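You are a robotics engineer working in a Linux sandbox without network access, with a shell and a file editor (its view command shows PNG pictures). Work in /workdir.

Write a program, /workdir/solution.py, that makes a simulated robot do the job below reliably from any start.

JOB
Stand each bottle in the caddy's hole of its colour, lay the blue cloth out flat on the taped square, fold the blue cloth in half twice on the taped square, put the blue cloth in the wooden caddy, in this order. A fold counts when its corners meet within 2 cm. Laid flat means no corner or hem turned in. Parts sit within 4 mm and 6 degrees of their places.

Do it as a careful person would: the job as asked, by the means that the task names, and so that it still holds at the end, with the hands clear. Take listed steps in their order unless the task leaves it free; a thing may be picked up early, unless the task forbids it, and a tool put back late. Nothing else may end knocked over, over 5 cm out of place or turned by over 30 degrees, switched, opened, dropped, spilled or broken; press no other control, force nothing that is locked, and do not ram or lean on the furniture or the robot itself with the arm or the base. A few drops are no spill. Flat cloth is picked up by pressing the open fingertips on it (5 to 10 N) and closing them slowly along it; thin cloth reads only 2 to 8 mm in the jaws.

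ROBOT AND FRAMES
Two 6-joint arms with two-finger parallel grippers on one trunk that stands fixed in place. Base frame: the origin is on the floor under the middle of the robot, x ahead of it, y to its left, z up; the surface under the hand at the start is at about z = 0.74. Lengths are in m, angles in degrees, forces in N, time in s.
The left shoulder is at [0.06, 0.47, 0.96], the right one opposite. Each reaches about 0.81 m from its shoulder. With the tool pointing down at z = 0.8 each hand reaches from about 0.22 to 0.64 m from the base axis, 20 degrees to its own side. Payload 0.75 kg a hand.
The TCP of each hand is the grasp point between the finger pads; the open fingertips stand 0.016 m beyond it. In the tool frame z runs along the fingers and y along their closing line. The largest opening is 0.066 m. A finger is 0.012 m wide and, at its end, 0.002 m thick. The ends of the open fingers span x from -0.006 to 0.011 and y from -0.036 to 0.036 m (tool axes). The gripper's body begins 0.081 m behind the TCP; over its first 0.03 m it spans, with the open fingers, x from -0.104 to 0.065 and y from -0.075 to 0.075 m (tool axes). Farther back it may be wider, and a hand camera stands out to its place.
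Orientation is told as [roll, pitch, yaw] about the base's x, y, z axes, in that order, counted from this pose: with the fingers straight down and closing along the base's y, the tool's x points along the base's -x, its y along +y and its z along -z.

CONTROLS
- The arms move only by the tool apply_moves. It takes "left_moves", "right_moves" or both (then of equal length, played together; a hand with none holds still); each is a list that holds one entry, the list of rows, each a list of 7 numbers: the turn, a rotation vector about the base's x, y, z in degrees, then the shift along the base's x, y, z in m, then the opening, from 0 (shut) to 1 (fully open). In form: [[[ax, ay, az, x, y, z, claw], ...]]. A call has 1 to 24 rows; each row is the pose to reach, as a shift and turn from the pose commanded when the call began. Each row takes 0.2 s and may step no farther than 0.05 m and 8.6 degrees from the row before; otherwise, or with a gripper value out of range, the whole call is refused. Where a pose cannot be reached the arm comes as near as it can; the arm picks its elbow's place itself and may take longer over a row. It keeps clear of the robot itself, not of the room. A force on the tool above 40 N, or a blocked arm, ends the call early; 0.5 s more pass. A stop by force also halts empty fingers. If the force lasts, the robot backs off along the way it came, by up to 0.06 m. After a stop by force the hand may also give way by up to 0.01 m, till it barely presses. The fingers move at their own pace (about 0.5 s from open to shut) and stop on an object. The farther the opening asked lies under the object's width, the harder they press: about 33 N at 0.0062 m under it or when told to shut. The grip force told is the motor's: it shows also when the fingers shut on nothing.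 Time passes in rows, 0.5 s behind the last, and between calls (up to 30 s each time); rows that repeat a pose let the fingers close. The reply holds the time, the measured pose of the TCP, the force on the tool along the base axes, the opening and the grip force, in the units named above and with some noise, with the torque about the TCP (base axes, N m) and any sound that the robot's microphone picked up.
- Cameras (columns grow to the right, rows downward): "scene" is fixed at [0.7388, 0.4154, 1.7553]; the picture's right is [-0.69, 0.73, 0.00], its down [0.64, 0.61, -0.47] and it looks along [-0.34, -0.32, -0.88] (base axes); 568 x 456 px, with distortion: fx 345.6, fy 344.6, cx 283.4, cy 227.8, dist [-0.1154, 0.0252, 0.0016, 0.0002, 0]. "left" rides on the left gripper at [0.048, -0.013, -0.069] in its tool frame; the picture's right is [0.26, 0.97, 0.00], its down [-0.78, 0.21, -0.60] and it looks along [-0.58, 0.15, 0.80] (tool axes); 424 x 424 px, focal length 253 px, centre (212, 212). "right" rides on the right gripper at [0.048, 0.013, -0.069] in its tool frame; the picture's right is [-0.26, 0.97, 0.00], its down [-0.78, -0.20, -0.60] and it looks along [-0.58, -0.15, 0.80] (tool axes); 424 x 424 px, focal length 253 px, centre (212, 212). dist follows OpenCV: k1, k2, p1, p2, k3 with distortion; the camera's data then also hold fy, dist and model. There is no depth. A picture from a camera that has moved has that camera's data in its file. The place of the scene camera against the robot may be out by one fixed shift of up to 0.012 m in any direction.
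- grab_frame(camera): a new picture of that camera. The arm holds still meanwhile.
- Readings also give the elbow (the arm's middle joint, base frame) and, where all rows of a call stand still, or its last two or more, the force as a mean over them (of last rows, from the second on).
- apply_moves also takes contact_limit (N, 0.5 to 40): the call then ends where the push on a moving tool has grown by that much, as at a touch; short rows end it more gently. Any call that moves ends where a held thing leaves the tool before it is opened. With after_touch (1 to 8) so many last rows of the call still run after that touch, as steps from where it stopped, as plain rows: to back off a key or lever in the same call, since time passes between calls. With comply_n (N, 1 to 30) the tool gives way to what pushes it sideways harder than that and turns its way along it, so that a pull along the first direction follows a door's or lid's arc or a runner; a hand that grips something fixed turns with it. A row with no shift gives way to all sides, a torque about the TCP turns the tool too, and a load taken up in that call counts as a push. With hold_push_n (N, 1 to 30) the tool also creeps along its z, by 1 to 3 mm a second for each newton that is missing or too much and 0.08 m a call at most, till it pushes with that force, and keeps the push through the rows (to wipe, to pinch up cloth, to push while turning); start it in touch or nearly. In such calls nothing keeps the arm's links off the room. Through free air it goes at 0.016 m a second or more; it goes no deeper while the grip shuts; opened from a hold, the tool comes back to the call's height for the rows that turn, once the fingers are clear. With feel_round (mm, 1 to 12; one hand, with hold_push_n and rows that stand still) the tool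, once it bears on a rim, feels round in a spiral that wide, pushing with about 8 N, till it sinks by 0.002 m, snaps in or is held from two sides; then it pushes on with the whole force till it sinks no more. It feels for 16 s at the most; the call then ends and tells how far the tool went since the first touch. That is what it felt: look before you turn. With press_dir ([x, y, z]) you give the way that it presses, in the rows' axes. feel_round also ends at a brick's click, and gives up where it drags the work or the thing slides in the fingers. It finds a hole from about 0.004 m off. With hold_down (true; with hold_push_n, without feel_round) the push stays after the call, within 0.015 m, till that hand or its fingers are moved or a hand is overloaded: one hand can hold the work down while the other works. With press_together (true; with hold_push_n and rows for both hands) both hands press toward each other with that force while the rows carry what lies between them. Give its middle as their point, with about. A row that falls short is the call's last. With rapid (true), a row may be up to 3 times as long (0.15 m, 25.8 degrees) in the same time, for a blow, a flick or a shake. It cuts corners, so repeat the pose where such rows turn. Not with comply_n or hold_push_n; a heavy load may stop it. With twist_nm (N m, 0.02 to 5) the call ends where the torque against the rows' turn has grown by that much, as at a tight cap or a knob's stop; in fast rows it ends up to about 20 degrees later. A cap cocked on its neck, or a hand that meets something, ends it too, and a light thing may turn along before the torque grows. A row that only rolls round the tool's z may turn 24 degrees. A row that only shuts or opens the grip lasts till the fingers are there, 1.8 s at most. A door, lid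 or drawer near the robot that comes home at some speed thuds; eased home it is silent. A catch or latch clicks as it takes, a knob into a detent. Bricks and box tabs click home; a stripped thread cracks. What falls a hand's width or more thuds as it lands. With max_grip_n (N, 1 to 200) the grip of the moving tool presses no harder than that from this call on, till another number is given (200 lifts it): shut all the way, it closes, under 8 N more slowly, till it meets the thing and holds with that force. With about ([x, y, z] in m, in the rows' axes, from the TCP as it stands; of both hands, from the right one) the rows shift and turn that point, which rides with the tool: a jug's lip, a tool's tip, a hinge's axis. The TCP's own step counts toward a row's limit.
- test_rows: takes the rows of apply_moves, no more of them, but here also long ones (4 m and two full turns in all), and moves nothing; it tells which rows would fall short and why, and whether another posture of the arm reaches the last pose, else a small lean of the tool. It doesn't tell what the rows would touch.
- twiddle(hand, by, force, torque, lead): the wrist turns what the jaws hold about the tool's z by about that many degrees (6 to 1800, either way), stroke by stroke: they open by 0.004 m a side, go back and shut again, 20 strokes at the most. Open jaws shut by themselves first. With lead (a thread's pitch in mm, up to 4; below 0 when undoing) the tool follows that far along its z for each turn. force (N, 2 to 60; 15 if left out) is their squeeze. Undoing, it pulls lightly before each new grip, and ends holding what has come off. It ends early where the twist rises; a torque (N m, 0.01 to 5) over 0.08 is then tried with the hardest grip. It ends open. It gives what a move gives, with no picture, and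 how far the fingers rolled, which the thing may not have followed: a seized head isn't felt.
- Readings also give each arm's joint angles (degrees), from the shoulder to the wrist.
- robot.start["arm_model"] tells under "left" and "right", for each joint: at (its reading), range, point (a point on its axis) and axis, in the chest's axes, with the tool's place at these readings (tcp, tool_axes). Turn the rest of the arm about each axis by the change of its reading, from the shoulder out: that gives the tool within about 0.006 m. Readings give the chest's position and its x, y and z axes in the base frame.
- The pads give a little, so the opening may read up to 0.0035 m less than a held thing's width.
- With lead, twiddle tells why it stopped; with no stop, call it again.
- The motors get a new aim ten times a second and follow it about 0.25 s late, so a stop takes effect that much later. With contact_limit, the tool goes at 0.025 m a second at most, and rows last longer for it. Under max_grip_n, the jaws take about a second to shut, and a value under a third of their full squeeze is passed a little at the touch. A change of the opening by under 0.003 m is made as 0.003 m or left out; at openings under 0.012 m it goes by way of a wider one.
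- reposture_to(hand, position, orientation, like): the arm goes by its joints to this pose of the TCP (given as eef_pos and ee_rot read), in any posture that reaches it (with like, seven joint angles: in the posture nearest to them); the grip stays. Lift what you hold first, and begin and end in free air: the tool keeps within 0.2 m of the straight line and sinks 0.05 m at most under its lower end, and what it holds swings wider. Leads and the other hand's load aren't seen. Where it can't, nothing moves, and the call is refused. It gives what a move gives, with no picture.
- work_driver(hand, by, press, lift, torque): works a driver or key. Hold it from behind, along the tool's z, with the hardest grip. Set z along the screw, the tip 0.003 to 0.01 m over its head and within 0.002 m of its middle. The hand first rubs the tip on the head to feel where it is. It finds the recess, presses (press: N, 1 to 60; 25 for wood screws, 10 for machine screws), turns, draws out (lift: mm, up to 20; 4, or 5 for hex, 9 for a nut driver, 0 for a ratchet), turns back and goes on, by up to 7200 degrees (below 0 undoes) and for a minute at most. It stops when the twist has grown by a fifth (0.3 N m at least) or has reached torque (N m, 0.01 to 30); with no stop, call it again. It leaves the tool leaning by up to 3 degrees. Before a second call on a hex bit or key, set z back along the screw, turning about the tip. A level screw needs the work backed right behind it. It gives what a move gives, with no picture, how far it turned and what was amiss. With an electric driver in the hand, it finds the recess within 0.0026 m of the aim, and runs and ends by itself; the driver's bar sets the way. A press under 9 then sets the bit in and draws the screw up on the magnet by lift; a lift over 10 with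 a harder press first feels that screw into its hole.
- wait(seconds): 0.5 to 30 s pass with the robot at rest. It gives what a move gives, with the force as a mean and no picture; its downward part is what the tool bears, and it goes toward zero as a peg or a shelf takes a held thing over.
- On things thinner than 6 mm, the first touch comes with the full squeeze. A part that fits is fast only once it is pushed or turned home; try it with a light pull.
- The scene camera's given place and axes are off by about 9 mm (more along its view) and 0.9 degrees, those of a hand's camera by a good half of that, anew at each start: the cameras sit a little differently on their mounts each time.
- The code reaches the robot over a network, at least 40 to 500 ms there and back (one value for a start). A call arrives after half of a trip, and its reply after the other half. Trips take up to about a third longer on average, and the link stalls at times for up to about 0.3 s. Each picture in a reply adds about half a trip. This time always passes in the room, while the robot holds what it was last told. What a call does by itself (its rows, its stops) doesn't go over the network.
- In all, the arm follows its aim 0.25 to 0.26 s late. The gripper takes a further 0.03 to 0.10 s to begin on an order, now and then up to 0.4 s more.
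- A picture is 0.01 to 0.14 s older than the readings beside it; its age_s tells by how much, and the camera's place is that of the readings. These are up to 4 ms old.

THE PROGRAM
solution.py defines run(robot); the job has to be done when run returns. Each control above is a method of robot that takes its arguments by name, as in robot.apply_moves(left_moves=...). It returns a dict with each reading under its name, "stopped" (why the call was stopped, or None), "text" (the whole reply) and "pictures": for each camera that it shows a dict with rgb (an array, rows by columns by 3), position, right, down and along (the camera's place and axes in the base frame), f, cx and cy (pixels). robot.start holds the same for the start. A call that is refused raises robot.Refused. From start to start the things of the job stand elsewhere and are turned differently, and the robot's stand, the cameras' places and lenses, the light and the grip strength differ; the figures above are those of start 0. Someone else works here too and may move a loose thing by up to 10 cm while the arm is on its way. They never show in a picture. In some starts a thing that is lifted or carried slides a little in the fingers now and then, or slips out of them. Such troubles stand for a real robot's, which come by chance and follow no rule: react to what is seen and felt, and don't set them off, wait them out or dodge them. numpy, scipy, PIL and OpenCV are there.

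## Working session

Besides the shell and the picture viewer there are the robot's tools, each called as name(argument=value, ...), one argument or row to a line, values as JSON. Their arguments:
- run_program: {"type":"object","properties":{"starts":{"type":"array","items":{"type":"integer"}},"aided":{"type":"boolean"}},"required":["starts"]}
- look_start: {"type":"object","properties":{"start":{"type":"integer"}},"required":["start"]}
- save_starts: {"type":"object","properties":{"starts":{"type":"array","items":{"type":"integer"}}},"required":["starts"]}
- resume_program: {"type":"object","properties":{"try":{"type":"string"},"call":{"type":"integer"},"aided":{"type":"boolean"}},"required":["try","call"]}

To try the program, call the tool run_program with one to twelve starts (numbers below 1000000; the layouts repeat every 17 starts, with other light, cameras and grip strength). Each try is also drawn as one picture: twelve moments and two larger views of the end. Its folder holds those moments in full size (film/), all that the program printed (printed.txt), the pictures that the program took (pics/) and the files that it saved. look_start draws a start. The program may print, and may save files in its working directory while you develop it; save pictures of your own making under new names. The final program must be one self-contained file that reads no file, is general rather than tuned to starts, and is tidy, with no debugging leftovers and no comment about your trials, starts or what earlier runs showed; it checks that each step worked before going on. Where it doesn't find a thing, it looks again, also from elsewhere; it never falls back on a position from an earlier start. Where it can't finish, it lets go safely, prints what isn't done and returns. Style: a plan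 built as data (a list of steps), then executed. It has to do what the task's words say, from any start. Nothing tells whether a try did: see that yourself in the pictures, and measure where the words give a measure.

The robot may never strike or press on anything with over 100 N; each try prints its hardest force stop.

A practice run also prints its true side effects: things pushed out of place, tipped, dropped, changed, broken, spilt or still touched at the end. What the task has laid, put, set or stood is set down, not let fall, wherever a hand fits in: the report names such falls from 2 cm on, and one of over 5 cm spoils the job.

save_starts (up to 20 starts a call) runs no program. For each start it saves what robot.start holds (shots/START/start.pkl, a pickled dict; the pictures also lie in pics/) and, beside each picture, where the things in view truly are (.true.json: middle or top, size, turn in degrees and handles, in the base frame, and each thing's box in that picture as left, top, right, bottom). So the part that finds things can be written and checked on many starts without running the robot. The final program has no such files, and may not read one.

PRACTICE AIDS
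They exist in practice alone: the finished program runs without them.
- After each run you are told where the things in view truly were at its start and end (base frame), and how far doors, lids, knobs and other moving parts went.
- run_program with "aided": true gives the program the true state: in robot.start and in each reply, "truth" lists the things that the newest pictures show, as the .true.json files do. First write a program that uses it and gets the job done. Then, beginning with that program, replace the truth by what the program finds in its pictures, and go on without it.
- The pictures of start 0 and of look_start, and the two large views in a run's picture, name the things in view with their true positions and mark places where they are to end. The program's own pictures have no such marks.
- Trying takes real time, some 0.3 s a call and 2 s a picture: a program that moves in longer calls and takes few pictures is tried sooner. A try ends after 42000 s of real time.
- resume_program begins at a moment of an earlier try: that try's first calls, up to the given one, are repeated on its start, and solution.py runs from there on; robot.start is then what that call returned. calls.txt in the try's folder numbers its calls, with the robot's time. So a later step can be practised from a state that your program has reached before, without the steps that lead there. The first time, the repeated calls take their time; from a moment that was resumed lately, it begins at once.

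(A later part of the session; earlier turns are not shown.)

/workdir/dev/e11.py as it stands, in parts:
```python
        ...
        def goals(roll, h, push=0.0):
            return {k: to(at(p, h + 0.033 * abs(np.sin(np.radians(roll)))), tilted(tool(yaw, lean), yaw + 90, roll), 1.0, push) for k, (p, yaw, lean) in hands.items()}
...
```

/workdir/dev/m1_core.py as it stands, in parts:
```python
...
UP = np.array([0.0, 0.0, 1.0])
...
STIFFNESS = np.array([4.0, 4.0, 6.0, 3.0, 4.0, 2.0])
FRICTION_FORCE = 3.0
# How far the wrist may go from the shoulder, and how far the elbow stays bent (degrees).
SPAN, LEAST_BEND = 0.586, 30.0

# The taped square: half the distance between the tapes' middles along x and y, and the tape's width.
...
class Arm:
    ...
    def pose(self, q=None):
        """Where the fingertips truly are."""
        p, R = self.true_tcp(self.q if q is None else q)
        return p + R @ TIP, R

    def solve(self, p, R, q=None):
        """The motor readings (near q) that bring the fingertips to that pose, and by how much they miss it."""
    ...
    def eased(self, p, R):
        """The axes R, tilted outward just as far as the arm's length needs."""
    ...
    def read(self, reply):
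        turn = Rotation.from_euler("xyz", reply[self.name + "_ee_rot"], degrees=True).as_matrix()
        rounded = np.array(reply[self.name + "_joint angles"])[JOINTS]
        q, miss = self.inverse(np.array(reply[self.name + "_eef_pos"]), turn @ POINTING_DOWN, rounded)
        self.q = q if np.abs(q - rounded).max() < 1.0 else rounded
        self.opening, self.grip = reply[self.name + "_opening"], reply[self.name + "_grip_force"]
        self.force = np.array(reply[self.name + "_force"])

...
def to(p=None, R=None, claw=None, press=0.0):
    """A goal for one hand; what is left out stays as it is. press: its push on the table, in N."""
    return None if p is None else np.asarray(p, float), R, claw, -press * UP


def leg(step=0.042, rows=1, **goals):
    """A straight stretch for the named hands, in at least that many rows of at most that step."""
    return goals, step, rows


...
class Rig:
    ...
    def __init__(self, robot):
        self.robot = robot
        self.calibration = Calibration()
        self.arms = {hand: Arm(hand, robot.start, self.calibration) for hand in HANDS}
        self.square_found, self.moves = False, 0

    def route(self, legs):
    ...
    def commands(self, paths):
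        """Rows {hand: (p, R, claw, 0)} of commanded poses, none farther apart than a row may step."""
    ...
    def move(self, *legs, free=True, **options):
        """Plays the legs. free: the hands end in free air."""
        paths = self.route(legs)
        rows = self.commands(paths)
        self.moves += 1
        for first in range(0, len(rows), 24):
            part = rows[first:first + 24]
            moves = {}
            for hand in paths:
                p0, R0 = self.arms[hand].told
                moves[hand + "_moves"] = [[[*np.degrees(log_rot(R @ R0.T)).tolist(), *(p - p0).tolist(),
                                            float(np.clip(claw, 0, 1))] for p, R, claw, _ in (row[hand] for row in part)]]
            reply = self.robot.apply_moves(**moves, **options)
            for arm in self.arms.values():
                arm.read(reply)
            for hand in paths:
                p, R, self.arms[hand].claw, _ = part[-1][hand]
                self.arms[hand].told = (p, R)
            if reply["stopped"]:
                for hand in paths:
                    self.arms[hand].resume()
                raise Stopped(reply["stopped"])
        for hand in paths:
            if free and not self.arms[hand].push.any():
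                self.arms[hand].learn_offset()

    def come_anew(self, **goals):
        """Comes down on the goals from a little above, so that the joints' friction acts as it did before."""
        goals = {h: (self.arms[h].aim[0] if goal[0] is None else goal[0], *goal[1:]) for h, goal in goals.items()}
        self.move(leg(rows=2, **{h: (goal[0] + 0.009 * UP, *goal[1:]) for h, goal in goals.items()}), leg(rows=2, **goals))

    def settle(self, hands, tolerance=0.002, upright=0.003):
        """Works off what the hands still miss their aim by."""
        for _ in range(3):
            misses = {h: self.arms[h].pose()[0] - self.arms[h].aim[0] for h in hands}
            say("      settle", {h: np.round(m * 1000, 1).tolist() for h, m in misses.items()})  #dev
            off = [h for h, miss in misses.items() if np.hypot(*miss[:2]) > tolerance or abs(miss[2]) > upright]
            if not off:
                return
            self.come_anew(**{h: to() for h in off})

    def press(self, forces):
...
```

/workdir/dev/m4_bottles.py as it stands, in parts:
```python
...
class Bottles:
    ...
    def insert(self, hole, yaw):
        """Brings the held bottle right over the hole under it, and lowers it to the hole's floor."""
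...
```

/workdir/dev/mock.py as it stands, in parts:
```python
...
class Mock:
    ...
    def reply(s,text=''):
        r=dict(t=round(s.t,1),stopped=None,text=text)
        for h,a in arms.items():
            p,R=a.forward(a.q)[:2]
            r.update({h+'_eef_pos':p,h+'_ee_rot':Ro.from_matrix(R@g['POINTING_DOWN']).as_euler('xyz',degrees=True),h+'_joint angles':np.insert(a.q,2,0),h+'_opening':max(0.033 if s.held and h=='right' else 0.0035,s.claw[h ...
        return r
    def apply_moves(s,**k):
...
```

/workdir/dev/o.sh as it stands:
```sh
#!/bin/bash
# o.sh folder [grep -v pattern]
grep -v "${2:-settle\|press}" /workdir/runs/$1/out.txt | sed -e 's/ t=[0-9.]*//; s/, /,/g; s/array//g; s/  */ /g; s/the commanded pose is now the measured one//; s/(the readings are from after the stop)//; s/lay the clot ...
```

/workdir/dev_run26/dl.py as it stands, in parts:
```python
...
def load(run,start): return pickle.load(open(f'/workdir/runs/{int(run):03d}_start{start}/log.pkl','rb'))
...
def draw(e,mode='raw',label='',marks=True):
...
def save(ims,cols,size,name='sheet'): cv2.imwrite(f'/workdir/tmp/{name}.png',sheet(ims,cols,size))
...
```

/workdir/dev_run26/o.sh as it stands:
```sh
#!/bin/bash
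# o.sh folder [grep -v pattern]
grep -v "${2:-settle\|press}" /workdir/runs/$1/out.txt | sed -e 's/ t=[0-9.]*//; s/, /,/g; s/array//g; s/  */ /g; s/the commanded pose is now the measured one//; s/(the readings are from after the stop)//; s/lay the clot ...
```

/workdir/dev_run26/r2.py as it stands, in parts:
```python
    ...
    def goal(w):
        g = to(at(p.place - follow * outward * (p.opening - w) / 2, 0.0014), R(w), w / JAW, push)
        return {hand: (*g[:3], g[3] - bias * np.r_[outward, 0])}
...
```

```bash
cd /workdir/dev; ./o.sh 031_start0 | grep -v calibrated
```

```text
[15] LEAN 0 56 model 44 [([0.8,2.4,-2.6],0.3,[-1.1,6.0,3.6]),([-2.6,-1.2,-1.2],0.3,[0.8,0.5,1.3])] True
[16] LEAN 0 36 model 8 [([-0.0,2.0,-2.1],0.5,[-0.2,-1.7,3.8]),([-3.6,-2.6,-4.7],0.6,[-2.0,-2.3,1.6])] True
[17] LEAN 0 32 model 13 [([0.5,3.8,-2.6],0.4,[1.6,-2.4,3.8]),([-2.6,-1.8,-2.4],0.5,[2.2,1.6,2.2])] True
[18] LEAN 0 28 model 8 [([0.2,4.4,-4.4],0.7,[-0.8,2.4,1.5]),([-3.8,-2.3,-2.9],0.6,[-2.7,-3.5,2.4])] True
[19] LEAN 0 24 model 9 [([1.4,4.4,-3.9],0.3,[1.3,-1.6,2.2]),([-4.4,-3.6,-4.1],0.6,[-5.5,-6.4,1.9])] True
[20] LEAN 0 20 model 10 [([0.9,4.9,-4.2],0.6,[-0.3,1.3,2.5]),([-1.8,-1.6,-1.2],0.3,[1.6,0.6,3.0])] True
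[21] ['the right wrist leant on something,up to 4 N']
[21] LEAN 0 16 model 4 [([-2.0,3.0,-2.8],0.5,[-4.2,3.7,4.2]),([1.0,-5.1,-3.7],0.7,[0.1,-0.5,1.6])] True
[22] ['right hand out of reach,approached as far as the arm can: row 3 (row 3: the arm would meet the other arm; short by 0.018 m and 1.0 degrees)','the right wrist leant on something,up to 8 N']
[22] LEAN 0 12 model 3 [([-6.8,0.8,5.9],0.5,[-9.0,8.7,4.0]),([5.2,-11.9,0.3],1.5,[9.6,6.1,-3.5])] True
[26] ['the right wrist leant on something,up to 9 N']
[29] LEAN 0 56 model 44 [([2.5,-2.1,-0.5],0.4,[-3.0,7.7,3.5]),([0.8,-0.1,0.6],3.7,[-4.8,-4.2,2.5])] False
[30] LEAN 0 36 model 8 [([2.3,0.1,-1.1],0.3,[1.2,-1.6,3.5]),([-4.1,-4.0,-9.7],0.9,[5.5,4.9,0.1])] True
[31] LEAN 0 32 model 13 [([1.9,1.9,-5.1],1.0,[-3.6,9.4,1.8]),([-2.6,-3.2,-4.2],0.7,[-1.9,-0.8,2.7])] True
[32] LEAN 0 28 model 8 [([1.7,1.5,-2.9],0.5,[1.2,-3.2,2.5]),([-3.2,-3.0,-3.0],0.7,[-1.8,-1.9,1.8])] True
[33] LEAN 0 24 model 9 [([2.2,1.4,-2.1],0.6,[-1.5,4.4,2.1]),([-3.0,-2.5,-3.1],0.7,[-2.0,-1.6,2.4])] True
[34] LEAN 0 20 model 10 [([1.6,-0.1,-1.6],0.5,[0.4,-3.2,2.9]),([-2.6,-3.3,-6.4],0.5,[3.6,4.0,2.8])] True
[35] ['left hand out of reach,approached as far as the arm can: row 3 (row 3: the arm would meet the other arm; short by 0.017 m and 1.0 degrees)','the right wrist leant on something,up to 4 N']
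[35] LEAN 0 16 model 4 [([-4.3,-0.8,4.5],0.9,[-7.4,10.7,-2.9]),([-2.3,-6.3,-5.6],1.3,[8.8,9.5,-0.9])] True
[36] ['left hand out of reach,approached as far as the arm can: row 1 (row 1: the arm would meet the other arm; short by 0.013 m and 1.0 degrees)','right hand out of reach,approached as far as the arm can: row 1 (row 1: 
[36] LEAN 0 12 model 3 [([-5.0,-3.2,10.6],1.8,[-8.2,7.6,-3.2]),([-1.3,-6.7,-1.9],2.3,[10.3,8.6,-2.3])] True
[40] ['the right wrist leant on something,up to 6 N']
[41] real seconds 202
```

```bash
cd /workdir/dev; cat dl.py | head -60; cat t58.py; cat t57.py
```

```text
"""offline helpers: load logged views, make sheets"""
import pickle,sys,glob,os
os.chdir('/workdir/dev')
for _p in sorted(glob.glob('m[0-9]_*.py')): exec(compile(open(_p).read(),_p,'exec'))
from sheet import sheet
def say(*a):
    if VERBOSE: print(*a)
VERBOSE=bool(os.environ.get('V'))
np.set_printoptions(suppress=True,linewidth=200,precision=4)
def load(run,start): return pickle.load(open(f'/workdir/runs/{int(run):03d}_start{start}/log.pkl','rb'))
def starts(run): return sorted(int(d.split('start')[-1]) for d in glob.glob(f'/workdir/runs/{int(run):03d}_start*'))
def view_of(e):
    v=View.__new__(View); v.__dict__.update(e['view']); v.rgb=cv2.imdecode(e['jpg'],1)
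    v.log=np.log(cv2.GaussianBlur(v.rgb.astype(np.float32),(0,0),0.7)+4)
    v.clear=np.unpackbits(e['clear'])[:v.rgb.shape[0]*v.rgb.shape[1]].reshape(v.rgb.shape[:2]).astype(np.float32); return v
def corners(e):
    c=e['truth'].get('blue cloth'); return None if c is None else np.array(c['own_corners'])-e['origin']
def plan_image(v,half=0.26,cell=0.0013,centre=(0,0),h=0.003):
    g=np.arange(half,-half,-cell); P=at(np.stack(np.meshgrid(g+centre[0],g+centre[1],indexing='ij'),-1),h)
    return v.sample(v.rgb,P), (lambda p:(int((half+centre[1]-p[1])/cell),int((half+centre[0]-p[0])/cell)))
def draw(e,mode='raw',label='',marks=True):
    v=view_of(e); c=corners(e)
    if mode=='plan':
        im,px=plan_image(v); pts=[] if c is None else [px(v.hit(v.project(p),0.003)) for p in c]
    else:
        im=v.rgb; pts=[] if c is None else [tuple(int(x) for x in np.clip(v.project(p),-999,999)) for p in c]
    im=np.ascontiguousarray(im[...,::-1])
    if marks:
        for i,p in enumerate(pts): cv2.circle(im,p,3,[(0,0,255),(0,255,0),(0,255,255),(255,0,255)][i],1)
    if mode=='raw' and e['cam']!='scene': im=np.ascontiguousarray(im[::-1,::-1]) if False else im
    if mode=='zoom' and c is not None:
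        m=np.mean(pts,0).astype(int); r=90 if e['cam']=='scene' else 150
        im=cv2.resize(cv2.getRectSubPix(im,(2*r,2*r),(float(m[0]),float(m[1]))),(400,400),interpolation=cv2.INTER_CUBIC)
    cv2.putText(im,f"{label} {e['n']} {e['tag']}",(4,22),0,0.7,(0,0,255),2); return im
def draw_outline(es,label='',half=0.26,cell=0.0013,centre=(0,0),o=None):
    vs=[view_of(e) for e in es]; o=o or Outline(vs); im,px=plan_image(vs[0],half,cell,centre); im=np.ascontiguousarray(im[...,::-1])
    if len(vs)>1:
        im2=plan_image(vs[1],half,cell,centre)[0][...,::-1]; g=np.arange(half,-half,-cell); P=at(np.stack(np.meshgrid(g+centre[0],g+centre[1],indexing='ij'),-1))
        bad=vs[0].sample(vs[0].clear,P)<0.99; im[bad]=im2[bad]
    if o.found:
        for p,t in zip(o.points[::2],o.true_edge[::2]): cv2.circle(im,px(p),0,(255,255,255) if t else (0,0,255))
        for v in o.vertices:
            cv2.line(im,px(v.place),px(v.place+0.015*v.outward),(0,255,255),1); cv2.putText(im,f"{v.angle:.0f}/{v.unlike_corner:.1f}",px(v.place+0.03*v.outward+[0,0.03]),0,0.42,(0,255,255),1)
    c=corners(es[0])
    if c is not None:
        for i,p in enumerate(c): cv2.circle(im,px(p),3,[(0,0,255),(0,255,0),(0,160,255),(255,0,255)][i],1)
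    cv2.putText(im,f"{label} {es[0]['n']} {es[0]['tag']}",(4,18),0,0.6,(0,0,255),2); return im
def save(ims,cols,size,name='sheet'): cv2.imwrite(f'/workdir/tmp/{name}.png',sheet(ims,cols,size))
if __name__=='__main__':
    # dl.py RUN starts|all tag[:mode],tag[:mode] cols size
    run=sys.argv[1]; ss=starts(run) if sys.argv[2]=='all' else sys.argv[2].split(','); ims=[]
    for s in ss:
        L=load(run,s)
        for t in sys.argv[3].split(','):
            t,_,mode=t.partition(':'); es=[e for e in L if t=='all' or e['tag']==t or (t.endswith('*') and e['tag'].startswith(t[:-1]))]
            ims+=[draw(e,mode or 'raw',f's{s}') for e in es] or [np.zeros((9,9,3),np.uint8)]
    save(ims,int(sys.argv[4]),int(sys.argv[5]))
"""stow: corner spread (xy max, 3d max) at survey, up, hang, set, end; pictures"""
from dl import *
import re
run=sys.argv[1]; ims=[]
for s in starts(run):
    f=f'/workdir/runs/{int(run):03d}_start{s}'
    if not os.path.exists(f+'/log.pkl'): continue
    T=open(f+'/out.txt').read(); ms=list(re.finditer(r'\[(\d+) t=[0-9.]+\] STOW',T))
    if not ms: continue
    L=load(run,s)
    for m in ms:
        n=int(m.group(1)); row=[]; op=re.search(r'shut.*? op ([0-9.]+)',T[m.end():]); op=op and op.group(1)
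        seq=[[e for e in L if e['n']<=n][-1]]
        for tag in ('up','hangr','off','end'):
            seq+=[e for e in L if e['tag']==tag and n<e['n']<n+30][:1]
        for e in seq:
            c=corners(e); row.append(f"{e['tag']} {cdist(c[:,:2],c[:,:2]).max()*1000:.0f}/{cdist(c,c).max()*1000:.0f}")
            if e['tag'] in('up','hangr') and len(sys.argv)>2: ims.append(draw(e,'raw',f's{s}'))
        print(s,n,'op',op,' | '.join(row))
if ims: save(ims,int(sys.argv[2]),int(sys.argv[3]))
"""fold-1 errors in the fold's frame: top minus bottom corner: (toward ridge, along ridge, up) for left and right end"""
import sys,re,glob,ast,numpy as np
def C(l): return np.array(ast.literal_eval(re.search(r'\[\[.*?\]\]',l).group(0)),float)
for run in sys.argv[1:]:
  for f in sorted(glob.glob(f'/workdir/runs/{run}_start*/out.txt')):
    L=open(f).read().split('\n')
    for i,l in enumerate(L):
        if 'FOLD 1' in l:
            pre=[x for x in L[:i] if 'SURVEY' in x][-1]; post=next((x for x in L[i:] if 'SURVEY' in x),None)
            if post is None: continue
            A,B=C(pre),C(post); P=l.strip().endswith('P')
            near=np.argsort(A[:,0])[:2]; far=np.argsort(A[:,0])[2:]
            near=near[np.argsort(-A[near,1])]; far=far[np.argsort(-A[far,1])]
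            top,bot=(far,near) if P else (near,far)
            r=B[bot[0],:2]-B[bot[1],:2]; r/=np.linalg.norm(r); w=np.array([r[1],-r[0]])*(-1 if P else 1)
            d=B[top]-B[bot]
            ops=[x.split('op')[1].split()[0] for x in L[i:i+25] if ' shut ' in x][:2]
            print(f.split('/')[-2],'P' if P else 'Q',ops,[[int(round(x)) for x in (e[:2]@w,e[:2]@r,e[2])] for e in d],'flat z top',A[top,2].astype(int),'bot',A[bot,2].astype(int), pre.split('area')[1].replace(' ','')[4:])
```

```bash
cd /workdir/dev; cat > t59.py <<'EOF'
"""fold 2: corners before and after, as (toward spine, along ridge toward hems, z) against their mean; order: layers from bottom"""
import sys,re,glob,ast,numpy as np
from scipy.spatial.distance import cdist
def C(l): return np.array(ast.literal_eval(re.search(r'\[\[.*?\]\]',l).group(0)),float)
for run in sys.argv[1:]:
  for f in sorted(glob.glob(f'/workdir/runs/{run}_start*/out.txt')):
    L=open(f).read().split('\n')
    for i,l in enumerate(L):
        if 'FOLD 2' not in l: continue
        k=next((j for j in range(i,len(L)) if 'SURVEY' in L[j]),None)
        if k is None: continue
        ops=[x.split(' op')[1].split()[0] for x in L[i:k] if ' shut ' in x][:2]; F=[x.split(' F ')[1].split()[0] for x in L[i:k] if ' shut ' in x][:2]
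        name=f.split('/')[-2].replace('_start',':')
        if any('MISHAP' in x for x in L[i:k]): print(name,l.split()[0],ops,F,'mishap'); continue
        f1=max((j for j in range(i) if 'FOLD 1' in L[j]),default=None)
        if f1 is None or L[f1].strip().endswith('P'): continue
        A=C([x for x in L[:f1] if 'SURVEY' in x][-1]); H=C([x for x in L[:i] if 'SURVEY' in x][-1]); B=C(L[k])
        near=np.argsort(A[:,0])[:2]; far=np.argsort(A[:,0])[2:]
        near=near[np.argsort(-A[near,1])]; far=far[np.argsort(-A[far,1])]
        # near hem ends up on top; the left end of the halved cloth goes underneath
        order=[near[0],far[0],far[1],near[1]]
        h=[np.linalg.norm(H[near[j]]-H[far[j]]).round() for j in (0,1)]
        D=B[order]-[*B[:,:2].mean(0),0]
        print(name,l.split()[0],ops,F,'half',[int(x) for x in h],'x',D[:,0].round().astype(int),'y',D[:,1].round().astype(int),'z',D[:,2].astype(int),'=> %d/%d'%(cdist(B[:,:2],B[:,:2]).max(),cdist(B,B).max()),L[k].split('area')[1].replace(' ','')[4:])
EOF
python3 t59.py 026 028
```

```text
026:24 [378 ['2.9', '2.5'] ['[-2.4', '[-6.5'] mishap
026:24 [392 ['3.0', '2.2'] ['[-3.3', '['] mishap
026:24 [406 ['3.6', '2.2'] ['[-0.8', '[-1.1'] mishap
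026:26 [280 ['2.3', '6.4'] ['[-1.1', '['] mishap
026:26 [297 ['2.3', '2.5'] ['[', '['] mishap
026:26 [314 ['2.3', '2.1'] ['[-1.1', '[1.'] mishap
026:26 [332 ['2.3', '3.0'] ['[-0.5', '[-4.6'] half [127, 23] x [  8 -20   8   4] y [ 34 -59  -7  32] z [ 1 13  2  4] => 97/98 [[156,161],2,[25,16,7,29]]
026:32 [317 ['2.3', '6.1'] ['[', '['] mishap
026:32 [334 ['3.2', '3.7'] ['[', '['] half [9, 5] x [10 -2 -4 -4] y [ 0 -2  0  2] z [1 1 2 4] => 15/15 [[144,130],3,[6,10,8,4]]
026:34 [279 ['2.2', '2.1'] ['[0.4', '[-5.9'] mishap
026:34 [293 ['2.1', '1.9'] ['[', '[-4.6'] mishap
026:34 [311 ['2.6', '2.1'] ['[-4.2', '['] mishap
028:36 [336 ['2.2', '0.0'] ['18.8', '9.4'] mishap
028:36 [353 ['2.5', '0.0'] ['22.9', '13.3'] mishap
028:36 [371 ['2.5', '0.0'] ['26.4', '13.9'] mishap
028:36 [389 ['13.1', '0.0'] ['22.9', '13.5'] mishap
028:36 [405 ['2.2', '4.7'] ['22.0', '14.3'] half [17, 10] x [ 17 -16 -16  14] y [ 17 -27 -19  28] z [1 1 1 7] => 62/62 [[163,144],11,[20,15,26,35]]
028:38 [328 ['2.6', '0.0'] ['19.4', '10.8'] mishap
028:38 [346 ['3.8', '0.0'] ['26.2', '12.4'] mishap
028:38 [365 ['3.5', '2.3'] ['25.3', '10.3'] half [5, 12] x [ 0 -8 -8 16] y [ -3 -10   6   6] z [ 2  3  1 12] => 28/29 [[134,146],0,[13,25,10,5]]
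028:40 [255 ['2.7', '0.7'] ['23.3', '10.3'] mishap
028:40 [274 ['3.4', '2.0'] ['18.8', '12.2'] half [7, 4] x [ 9 -8 -3  3] y [ -2 -22  14  10] z [1 1 1 4] => 36/36 [[148,137],1,[15,18,10,7]]
028:42 [205 ['4.8', '4.5'] ['17.7', '12.7'] half [4, 6] x [ 4  4 -4 -4] y [ 1 -2  2  0] z [ 1  2 10 15] => 8/15 [[142,129],0,[5,10,7,7]]
028:44 [280 ['4.4', '2.1'] ['19.0', '11.8'] half [2, 3] x [ 7  5 -7 -6] y [-1  2 -1 -1] z [1 3 2 4] => 14/14 [[141,129],4,[4,22,7,5]]
028:46 [303 ['3.6', '2.1'] ['25.1', '11.8'] half [5, 10] x [ 11   3 -10  -5] y [ 10   3  -2 -10] z [4 8 3 5] => 25/25 [[128,147],0,[4,31,14,13]]
028:46 [482 ['2.6', '4.9'] ['21.6', '13.0'] mishap
028:46 [501 ['3.9', '3.9'] ['17.3', '14.2'] half [24, 6] x [  0 -12  10   2] y [-2 -8  6  4] z [ 1  1  9 19] => 26/27 [[134,141],0,[10,11,11,12]]
```

```bash
cd /workdir/dev; python3 t57.py 026 028 | grep " Q " | cut -c1-150; python3 t58.py 28; ls ../runs | cut -c1-3 | uniq -c | tr '\n' ' '
```

```text
026_start26 Q ['1.8', '2.5'] [[-144, 1, 0], [11, -21, 1]] flat z top [2 2] bot [12  3] [[274,257],0,[2,5,9,7]]
026_start32 Q ['3.9', '4.4'] [[2, -7, 2], [1, -6, 1]] flat z top [1 1] bot [1 1] [[253,276],5,[5,11,7,8]]
028_start36 Q ['2.5', '2.5'] [[-1, -10, 11], [-1, -1, 12]] flat z top [9 9] bot [11 17] [[257,277],-2,[3,15,5,11]]
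028_start38 Q ['2.6', '2.6'] [[1, 6, 7], [3, 4, 7]] flat z top [1 6] bot [10  2] [[277,254],-6,[11,6,13,4]]
028_start38 Q ['2.6', '2.6'] [[-3, -7, 3], [4, -6, 4]] flat z top [6 3] bot [5 5] [[256,275],0,[5,13,4,9]]
028_start40 Q ['2.4', '2.7'] [[2, 2, 7], [4, 0, 2]] flat z top [4 1] bot [ 1 11] [[256,275],-1,[7,8,8,4]]
028_start42 Q ['2.5', '2.5'] [[-3, 1, 3], [2, 0, 6]] flat z top [1 6] bot [3 1] [[255,275],-2,[5,6,7,5]]
028_start44 Q ['2.3', '2.5'] [[0, 1, 2], [-2, 2, 1]] flat z top [1 1] bot [1 1] [[258,274],7,[5,8,6,8]]
028_start46 Q ['2.6', '2.6'] [[2, -4, 3], [7, 6, 2]] flat z top [1 1] bot [6 1] [[275,257],5,[8,9,6,14]]
028_start46 Q ['2.6', '2.3'] [[3, -13, 14], [2, -1, 8]] flat z top [11 10] bot [3 1] [[276,255],-7,[8,10,12,15]]
38 390 op 7.0 surveyr 28/29 | up 26/28 | hangr 22/23 | off 19/21 | end 19/21
39 320 op 9.1 surveyr 16/21 | up 13/19 | hangr 14/20 | off 9/17 | end 9/17
40 297 op 2.0 surveyr 36/36 | up 50/50 | hangr 47/48 | off 43/43 | end 43/43
41 520 op 4.4 surveyr 21/21 | up 24/24 | hangr 29/29 | off 30/30 | end 30/30
42 229 op 11.8 surveyr 8/16 | up 9/14 | hangr 13/14 | off 16/17 | end 16/17
44 304 op 8.0 surveyr 14/14 | up 14/15 | hangr 13/14 | off 13/14 | end 13/14
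46 329 op 3.9 surveyr 26/26 | up 31/31 | hangr 28/28 | off 30/30 | end 30/30
46 524 op 10.9 surveyr 26/27 | up 26/29 | hangr 29/31 | off 38/41 | end 38/41
      1 002       3 003      12 004      12 005       8 006      12 007      12 008       1 009       1 010       1 011       1 012       1 013       1 014       1 015       1 016       1 017       1 018       1 019       1 020       1 021       1 022       1 023       1 024       1 025      12 026       1 027      12 028       6 029       1 030       1 031 
```

```bash
cd /workdir/runs; grep -c "bottle" 026_*/printed.txt 028_*/printed.txt | tr '\n' ' '; echo; grep -h "stand each" 026_*/printed.txt 028_*/printed.txt | sort | uniq -c | cut -c1-200; cd ../dev; ./o.sh 026_start35 | sed -n 1,200p | grep -v "rated\|in hole" | grep -B14 -A3 "MISHAP" | head -50 | cut -c1-190
```

```text
026_start24/printed.txt:1 026_start25/printed.txt:0 026_start26/printed.txt:1 026_start27/printed.txt:1 026_start28/printed.txt:1 026_start29/printed.txt:0 026_start30/printed.txt:1 026_start31/printed.txt:1 026_start32/printed.txt:0 026_start33/printed.txt:0 026_start34/printed.txt:1 026_start35/printed.txt:18 028_start36/printed.txt:2 028_start37/printed.txt:17 028_start38/printed.txt:0 028_start39/printed.txt:1 028_start40/printed.txt:0 028_start41/printed.txt:1 028_start42/printed.txt:0 028_start43/printed.txt:1 028_start44/printed.txt:1 028_start45/printed.txt:0 028_start46/printed.txt:1 028_start47/printed.txt:1 
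      1 Not done: stand each bottle in its hole; lay the cloth flat on the square; fold the cloth in half; fold the cloth in half again; put the cloth in the caddy; take the hands clear
      1 stand each bottle in its hole: stopped in row 1 (right hand): the held thing left the tool; the commanded pose is now the measured one
      1 stand each bottle in its hole: stopped in row 7 (right hand): the held thing left the tool; the commanded pose is now the measured one
      1 stand each bottle in its hole: the black bottle may have been moved
      1 stand each bottle in its hole: the bottle has slid down in the fingers
     32 stand each bottle in its hole: the caddy or a bottle is not to be seen
      1 stand each bottle in its hole: the violet bottle may have been moved
     12 stand each bottle in its hole: the white bottle may have been moved
[0] {'bites': (0.015,0.019,0.023),'tip_bite': 0.028,'landings': 'ABC','fold': 'Q','theta': 22,'insist': False,'stow_bite': 0.028,'leans': (30,-22),'rounds': 11,'late': <function run.<locals>
[13] DONE find the taped square
[17] BOTTLES caddy [-0.0664 -0.3492] 0.0 btvw true [-0.0675 -0.35 0.756 ] stood {} loose {'violet': ([0.5,1.0],0.0,0),'black': ([1.8,0.5],0.0,0),'white': ([0.7,0.9],0.0,0),'teal': ([0.9,0.8]
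[19] close white 58 [45.1 44.1] 0.54 true ([45.8,45.0],0.0,0)
[19] MISHAP stand each bottle in its hole the white bottle may have been moved
[24] BOTTLES caddy [-0.066 -0.3491] 0.0 btvw true [-0.0675 -0.35 0.756 ] stood {} loose {'violet': ([0.9,1.4],0.0,0),'white': ([1.1,0.9],0.0,0),'black': ([1.8,0.5],0.0,0),'teal': ([0.5,0.4],
[26] close white 58 [45.8 44.6] 0.55 true ([46.9,45.5],0.0,0)
[30] hold [ 0.3 0.3 -0.7] [ 0.5 -0.3] [0.57,0.57] foot [-145.2 -395. 23.6] true ([0.8,2.0],0.024,0)
--
[55] hold [-0. 0. 0.2] [-0.1 0. ] [0.7,0.7] foot [ -68.1 -318.6 37. ] true ([1.9,2.4],0.038,1)
[55] ring 0.46 miss [-1.5 1.1 0. ]
[57] hold [ 0.1 0. -0.4] [-0. -0.1] [0.68,0.68] foot [ -66.5 -318.4 36.8] true ([2.5,2.6],0.038,1)
[57] ring 0.45 miss [-0.2 1.9 -0.2]
[59] hold [-0.2 -0.1 0.1] [0.3 0.1] [0.68,0.68] foot [ -68.4 -320.1 38.2] true ([1.6,1.9],0.039,0)
[59] ring 0.45 miss [-2. -0. 1.2]
[61] hold [ 0. -0.1 -0. ] [-0.1 0.1] [0.7,0.7] foot [ -66.7 -319.8 36.7] true ([2.3,2.2],0.038,1)
[61] ring 0.45 miss [-0.3 0.3 -0.3]
[62] entered right p [-0.067 -0.3212 0.8104] miss mm [0.7 0.2 0. ] deg 0.2 F [ 0.8 -0.4 2.8] op 0.0324
[64] hold [-0.7 -0.1 0.4] [0.3 0. ] [0.67,0.67] foot [ -66.9 -319. 6.8] true ([1.1,2.0],0.008,1)
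[69] BOTTLES caddy [-0.0664 -0.3489] 0.3 btvw true [-0.0675 -0.35 0.756 ] stood {'white': ([2.2,-0.3],0.005,0),'violet': ([1.5,-0.0],0.005,0)} loose {'black': ([2.1,0.5],0.0,0),'teal': ([0.9
[71] close teal 26 [-1.3 -0.2] 0.55 true ([-0.4,0.2],0.0,0)
[76] hold [ 3.2 -1.5 -29.8] [0.7 0.1] [0.38,0.74] foot [ -51.3 -542.6 -2.2] true ([1.7,1.4],0.0,0)
[77] STOPPED stopped in row 1 (right hand): the held thing left the tool; 
[77] MISHAP stand each bottle in its hole stopped in row 1 (right hand): the held thing left the tool; 
[82] BOTTLES caddy [-0.0665 -0.3492] 0.2 btvw true [-0.0675 -0.35 0.756 ] stood {'white': ([2.2,-0.6],0.005,0),'violet': ([1.4,-0.3],0.005,0)} loose {'black': ([0.6,0.1],0.0,0),'teal': ([0.5
[84] close teal 27 [-1. -0.6] 0.56 true ([-0.5,0.3],0.0,0)
[89] hold [ 1.7 0.7 -2.1] [0.2 0.3] [0.66,0.66] foot [ -50.6 -538.6 22.6] true ([2.4,1.4],0.025,0)
--
[117] ring 0.34 miss [-0.6 2.4 -1.8]
[119] hold [ 0.1 0.1 -0.2] [0.1 0.3] [0.68,0.68] foot [ -69.4 -431.9 35.8] true ([1.6,2.1],0.038,0)
[119] ring 0.32 miss [-2.8 -0.8 -1.2]
[121] hold [-0. -0.1 0.2] [-0.1 0. ] [0.73,0.73] foot [ -67.5 -428.3 37.9] true ([1.5,2.7],0.04,0)
[121] ring 0.35 miss [-0.6 2.5 0.9]
[123] hold [-0. 0. -0.] [ 0. -0.2] [0.7,0.7] foot [ -68.6 -430.4 37.6] true ([1.4,2.6],0.039,0)
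[123] ring 0.35 miss [-1.9 0.9 0.6]
[124] entered right p [-0.0643 -0.429 0.8137] miss mm [2.8 0. 4.1] deg 1.0 F [ 1. -2.4 11.5] op 0.0328
[126] hold [-2.4 -2.4 2.5] [ 1.5 -1.8] [0.53,0.54] foot [ -66. -434.1 10.8] true ([0.0,11.9],0.024,26)
[131] BOTTLES caddy [-0.0656 -0.3489] 0.5 btvw true [-0.0675 -0.35 0.756 ] stood {'white': ([2.8,-0.3],0.005,0),'teal': ([2.6,0.3],0.005,0),'violet': ([2.2,-0.0],0.005,0)} loose {}
[133] BOTTLES caddy [-0.0657 -0.3492] 0.7 btvw true [-0.0675 -0.35 0.756 ] stood {'teal': ([2.6,-0.0],0.005,0)} loose {}
[135] BOTTLES caddy [-0.066 -0.3489] 0.8 btvw true [-0.0675 -0.35 0.756 ] stood {'teal': ([2.4,0.3],0.005,0)} loose {}
[137] BOTTLES caddy [-0.0663 -0.3489] 0.5 btvw true [-0.0675 -0.35 0.756 ] stood {'teal': ([1.9,0.3],0.005,0)} loose {}
[139] BOTTLES caddy [-0.0663 -0.3489] 0.5 btvw true [-0.0675 -0.35 0.756 ] stood {'teal': ([1.9,0.3],0.005,0)} loose {}
[139] MISHAP stand each bottle in its hole the caddy or a bottle is not to be seen
[144] BOTTLES caddy [-0.0659 -0.3486] 0.8 btvw true [-0.0675 -0.35 0.756 ] stood {'white': ([2.0,-0.0],0.005,0),'teal': ([2.5,0.6],0.005,0),'violet': ([1.8,0.3],0.005,0)} loose {}
[146] BOTTLES caddy [-0.0658 -0.3492] 0.5 btvw true [-0.0675 -0.35 0.756 ] stood {'teal': ([2.5,-0.0],0.005,0)} loose {}
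[148] BOTTLES caddy [-0.0664 -0.3489] 0.5 btvw true [-0.0675 -0.35 0.756 ] stood {'teal': ([1.9,0.3],0.005,0)} loose {}
[150] BOTTLES caddy [-0.0663 -0.349 ] 0.2 btvw true [-0.0675 -0.35 0.756 ] stood {'teal': ([1.8,0.2],0.005,0)} loose {}
[152] BOTTLES caddy [-0.0663 -0.349 ] 0.2 btvw true [-0.0675 -0.35 0.756 ] stood {'teal': ([1.8,0.2],0.005,0)} loose {}
[152] MISHAP stand each bottle in its hole the caddy or a bottle is not to be seen
[157] BOTTLES caddy [-0.0659 -0.3489] 0.8 btvw true [-0.0675 -0.35 0.756 ] stood {'white': ([2.0,-0.3],0.005,0),'teal': ([2.5,0.3],0.005,0),'violet': ([1.8,-0.0],0.005,0)} loose {}
```

```bash
cd /workdir/dev; cat > t60.py <<'EOF'
import sys,re,glob,numpy as np
for run in sys.argv[1:]:
  for f in sorted(glob.glob(f'/workdir/runs/{run}_start*/out.txt')):
    out=[];cur=[]
    for l in open(f):
        if ' ring ' in l: cur.append([float(x) for x in re.search(r'miss \[(.*?)\]',l).group(1).split()])
        if 'entered' in l:
            F=re.search(r'F \[(.*?)\]',l).group(1).split()[2]; z=re.search(r'mm \[(.*?)\]',l).group(1).split()[2]
            out.append(f"{len(cur)}:{np.hypot(*cur[-1][:2]):.1f}/F{F}/z{z}"); cur=[]
    print(f.split('/')[-2][:3]+':'+f.split('/')[-2][9:],' '.join(out))
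EOF
python3 t60.py 026 028; grep " ring " ../runs/028_start37/out.txt | sed 's/.*miss//' | tr -d '\n' | sed 's/  */ /g'
```

```text
026:24 4:1.6/F2.8/z0.9 7:1.3/F2.9/z0.4 4:0.8/F3.1/z-0.8 2:0.9/F3.4/z-0.3
026:25 3:1.2/F3.5/z-0.1 5:0.2/F3.5/z0.5 4:0.9/F1.7/z-0.9 5:1.6/F2.4/z-0.2
026:26 3:1.1/F2./z1. 3:1.1/F3.4/z0.5 7:0.1/F2.1/z0.3 7:1.7/F3.1/z0.7
026:27 2:1.1/F2.7/z0.1 3:0.6/F3.1/z-0.5 6:1.2/F4.1/z1.5 4:1.1/F2.3/z-0.1
026:28 5:1.3/F1.9/z1.5 4:1.3/F3.1/z0.2 4:1.4/F2.4/z0.7 3:0.6/F3.7/z-0.1
026:29 4:0.7/F2./z0. 6:0.7/F14.3/z6.5 2:2.3/F2.6/z0.4 3:1.0/F13.6/z5.4 3:1.1/F2.6/z0.2 1:0.8/F2.5/z0.1
026:30 5:1.8/F12./z3.5 3:2.3/F14./z3.1 8:2.0/F2.9/z0.8 4:1.6/F10.7/z2.2 7:1.8/F2.6/z-0.1
026:31 3:1.3/F3./z-0.6 3:0.6/F3.4/z-0. 1:0.9/F4./z0.2 2:1.0/F4.9/z0.1
026:32 5:1.3/F11.7/z3.2 3:1.3/F3.4/z0.2 2:1.0/F2.8/z-0.4 5:0.9/F11.9/z3.2 2:2.3/F3.4/z-0.2 5:1.9/F4./z0.5
026:33 7:2.3/F2.2/z0.7 6:1.6/F2.8/z0.9 1:1.0/F2.8/z-0.6 1:0.9/F2.3/z-1.
026:34 2:0.9/F2.9/z-0.6 2:1.2/F1.3/z0.1 4:1.5/F2.2/z0.1 3:1.3/F2.7/z-0.
026:35 3:0.7/F2.9/z0.8 5:0.4/F2.8/z0. 2:0.4/F2.3/z0.2 8:2.1/F11.5/z4.1
028:36 1:0.9/F2.4/z0.9 1:0.6/F3./z2. 6:1.8/F3./z-2.1 4:1.3/F4./z0.1
028:37 4:1.2/F3.2/z-0.1 1:0.8/F9.7/z3.3 5:1.3/F2.6/z0. 4:1.0/F2.7/z0.5
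028:38 2:0.7/F3./z-0.2 1:0.9/F7.7/z2.5 3:1.5/F4.2/z-1.1 1:1.1/F2.7/z-0.3 1:0.8/F4.4/z1.
028:39 3:1.0/F2.3/z-0.2 4:1.3/F1.6/z-0.2 2:0.5/F3.4/z-0.9 3:0.9/F2.2/z0.5
028:40 1:0.8/F11.6/z4. 3:1.4/F3.6/z0.5 2:1.2/F5.8/z3.5 2:1.4/F2.2/z-0.8 3:1.0/F3.3/z0.5 7:1.4/F3.3/z0.7
028:41 3:1.2/F2.3/z-0.3 1:0.3/F2.4/z0.5 3:1.3/F1.9/z0.7 1:0.2/F3.1/z0.1
028:42 2:0.9/F3.3/z-0.1 3:1.5/F2.9/z-0.2 1:0.9/F16.2/z3.9 2:0.8/F2.7/z-0. 2:0.6/F3.3/z0.6
028:43 4:1.3/F2.2/z-0.1 3:1.3/F3.4/z-0.3 2:1.3/F2.1/z0.2 6:2.0/F2.5/z-0.7
028:44 6:0.3/F2.7/z1.1 5:1.5/F13.6/z3.4 3:1.7/F3.4/z0.4 1:0.4/F14.3/z6.4 3:1.6/F2.7/z-0.1 4:0.8/F19.9/z4.2 1:1.7/F2.7/z-0.7
028:45 4:1.1/F1.3/z-0.1 4:1.4/F11.7/z3.7 2:1.1/F2./z-0.7 4:1.0/F1.8/z-0.7 3:0.5/F2.8/z-0.6
028:46 6:1.7/F2.4/z0.2 1:0.4/F2.5/z-0.7 7:1.2/F2.8/z-0.9 6:1.5/F3.6/z0.2
028:47 4:0.5/F2.7/z1.2 2:0.9/F3.7/z-0.1 3:0.9/F3.1/z-0. 4:1.0/F3.8/z-0.4
 [-0.1 -3. -2.7] [ 1.3 -1.8 1.4] [ 2. -2.3 0.5] [-0. -1.2 -0.5] [ 0. -0.8 1.9] [ 0.2 -1.5 1.1] [ 1.2 -1.6 0.2] [-0.7 -2.9 -0.2] [ 2.4 -2. -0.6] [ 0.4 -1.2 -0.4] [-3.3 -2.6 1.8] [ 0.1 -1.6 -1.2] [ 1.7 -1.5 -0.2] [-0.8 -0.6 -0. ]
```

```bash
cd /workdir/dev; cat > t61.py <<'EOF'
import sys,re,glob,ast,numpy as np
rows=[]
for run in sys.argv[1:]:
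  for f in sorted(glob.glob(f'/workdir/runs/{run}_start*/out.txt')):
    for l in open(f):
        if ' hold [' in l and 'true (' in l:
            foot=np.array([float(x) for x in re.search(r'foot \[(.*?)\]',l).group(1).split()]); tr=ast.literal_eval(l.split('true ')[1]); ax=[float(x) for x in re.findall(r'\[(.*?)\]',l)[2].split()]
        if ' ring ' in l: miss=np.array([float(x) for x in re.search(r'miss \[(.*?)\]',l).group(1).split()])
        if 'entered' in l:
            F=float(re.search(r'F \[(.*?)\]',l).group(1).split()[2]); dm=np.array([float(x) for x in re.search(r'mm \[(.*?)\]',l).group(1).split()])
            c=foot[:2]-tr[0]; k=np.round((c[1]+350)/55.7+1.5); hole=np.array([-67.5,-350+(k-1.5)*55.7])
            rows.append([k,F,*(c-hole),*miss[:2],*dm[:2],*ax,tr[2],tr[1]*1000-32-5-miss[2]])
R=np.array(rows); np.set_printoptions(suppress=True,precision=1,linewidth=160)
print('k F | true off | measured | drift | axis | tilt | z err')
print(R[R[:,1]>5.5])
for k in range(4):
    G=R[(R[:,1]<5.5)&(R[:,0]==k)]; print(k,len(G),G.mean(0),G.std(0))
EOF
python3 t61.py 026 028
```

```text
k F | true off | measured | drift | axis | tilt | z err
[[ 2.  14.3  0.5  1.1  0.2  0.7  2.2  2.  -0.1  0.2  0.   0.4]
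 [ 1.  13.6  0.5  0.9  0.5  0.9  1.9  1.1 -0.   0.3  0.   1. ]
 [ 3.  12.   0.5  1.4  0.7  1.7  0.4  0.   0.   0.3  0.   1.7]
 [ 3.  14.   1.5  0.4  2.1  0.9 -0.2  0.4 -0.3 -0.1  1.   1.4]
 [ 1.  10.7  1.5  0.9  0.6  1.5  0.2  0.1 -0.1 -0.   0.   1.5]
 [ 3.  11.7  1.5 -1.6  1.2 -0.4 -0.1  0.7 -0.  -0.2  1.   1.1]
 [ 1.  11.9  1.5 -0.1  0.3  0.8 -0.3  0.5  0.4  0.2  0.   1.5]
 [ 0.  11.5 -2.5  0.6 -1.9  0.9  2.8  0.   0.  -0.2  0.   1.4]
 [ 2.   9.7 -0.5 -1.9  0.  -0.8  1.4  0.8 -0.4 -0.1  1.   1.1]
 [ 2.   7.7 -0.5  0.1 -0.2  0.9  0.8 -0.9  0.1 -0.1  0.   2.1]
 [ 3.  11.6 -0.5 -1.6 -0.4 -0.7  2.2  2.1 -0.1  0.3  1.   2.1]
 [ 2.   5.8  2.5 -0.9  1.  -0.7 -0.   0.7  0.6  0.3  1.   1.3]
 [ 1.  16.2 -0.5  0.9 -0.9  0.2  1.1  0.5  0.2  0.7  0.   0.6]
 [ 2.  13.6  1.5 -0.9  0.7 -1.3 -0.7  1.4 -0.   0.1  0.   1.5]
 [ 1.  14.3  0.5 -1.1 -0.1 -0.4  6.   0.   0.   0.   0.   1.1]
 [ 0.  19.9  1.5  0.6  0.4  0.7  0.7 -0.9  0.4 -0.4  1.   0.6]
 [ 2.  11.7  1.5  0.1  1.4  0.3  0.4  0.6  0.3  0.3  0.   1.6]]
0 23 [ 0.   3.1  0.6  0.   0.4  0.3  0.  -0.2  0.  -0.1  0.3  0.8] [0.  0.7 1.  1.3 0.8 0.8 0.5 0.4 0.3 0.5 0.5 0.6]
1 23 [ 1.   2.7  0.7 -0.8  0.4  0.1  0.2  0.  -0.  -0.   0.5  1. ] [0.  0.6 0.9 1.3 0.8 0.8 0.6 0.6 0.2 0.3 0.5 0.6]
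2 23 [ 2.   2.9  0.5  0.1  0.4  0.3 -0.  -0.1 -0.   0.   0.5  1.1] [0.  0.7 1.2 1.  0.8 0.8 0.4 0.6 0.2 0.3 0.6 0.5]
3 23 [ 3.   2.6  0.  -0.7 -0.   0.1 -0.   0.   0.1  0.   0.8  1.5] [0.  0.6 0.9 0.8 0.8 0.9 0.5 0.6 0.2 0.2 0.4 0.6]
```

```bash
cd /workdir; cp -r dev dev_run28; cd dev; python3 - <<'EOF'
import re
def edit(path, pairs):
    s=open(path).read()
    for a,b in pairs:
        assert s.count(a)==1,(path,s.count(a),a[:70])
        s=s.replace(a,b)
    open(path,'w').write(s)

edit('m1_core.py',[
('''FRICTION_FORCE = 3.0
''','''FRICTION_FORCE = 3.0
# A turn that takes up the slack of the joints that a plain lift does not move.
SLACK = np.array([0.35, 0.0, 0.0, 0.3, 0.0, 0.8])
'''),
('''        self.square_found, self.moves = False, 0
''','''        self.square_found, self.moves, self.time = False, 0, 0.0
'''),
('''        """Plays the legs. free: the hands end in free air."""
        paths = self.route(legs)
        rows = self.commands(paths)
''','''        """Plays the legs. free: the hands end in free air."""
        self.follow(self.route(legs), free, **options)

    def follow(self, paths, free, **options):
        rows = self.commands(paths)
'''),
('''            reply = self.robot.apply_moves(**moves, **options)
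''','''            reply = self.robot.apply_moves(**moves, **options)
            self.time = reply["t"]
'''),
('''        goals = {h: (self.arms[h].aim[0] if goal[0] is None else goal[0], *goal[1:]) for h, goal in goals.items()}
        self.move(leg(rows=2, **{h: (goal[0] + 0.009 * UP, *goal[1:]) for h, goal in goals.items()}), leg(rows=2, **goals))
''','''        aside = {}
        for hand, (p, R, _, _) in goals.items():
            arm = self.arms[hand]
            aside[hand] = to(*arm.pose(arm.solve(p + 0.009 * UP, arm.eased(p, R), arm.wanted)[0] + SLACK))
        self.move(leg(rows=2, **aside), leg(rows=2, **goals))
'''),
('''            self.come_anew(**{h: to() for h in off})
''','''            self.come_anew(**{h: to(*self.arms[h].aim) for h in off})
'''),
])
EOF
python3 - <<'EOF'
import sys; sys.path.insert(0,'/workdir/dev')
from dl import *
L=load(26,35)
print([(e['n'],e['cam']) for e in L if 125<e['n']<140])
es=[e for e in L if 128<e['n']<140]
print(es[0]['truth']['black squeeze bottle'])
L2=load(28,37); e2=L2[-6:]
print([(k,v['centre'],v['tilt']) for k,v in e2[-1]['truth'].items() if 'bottle' in k])
save([draw(e,marks=False) for e in es+e2],6,300)
EOF
```

```text
[(126, 'right'), (129, 'right'), (131, 'right'), (133, 'right'), (135, 'right'), (137, 'right'), (139, 'right')]
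{'name': 'black squeeze bottle', 'centre': [0.354, -0.546, 0.757], 'size': [0.034, 0.034, 0.108], 'yaw': 180.0, 'tilt': 90, 'foot_top_z': [0.739, 0.775]}
[('white squeeze bottle', [0.367, -0.264, 0.8], 6), ('violet squeeze bottle', [0.366, -0.302, 0.809], 38), ('teal squeeze bottle', [0.366, -0.381, 0.799], 0), ('black squeeze bottle', [0.366, -0.436, 0.799], 0)]
```

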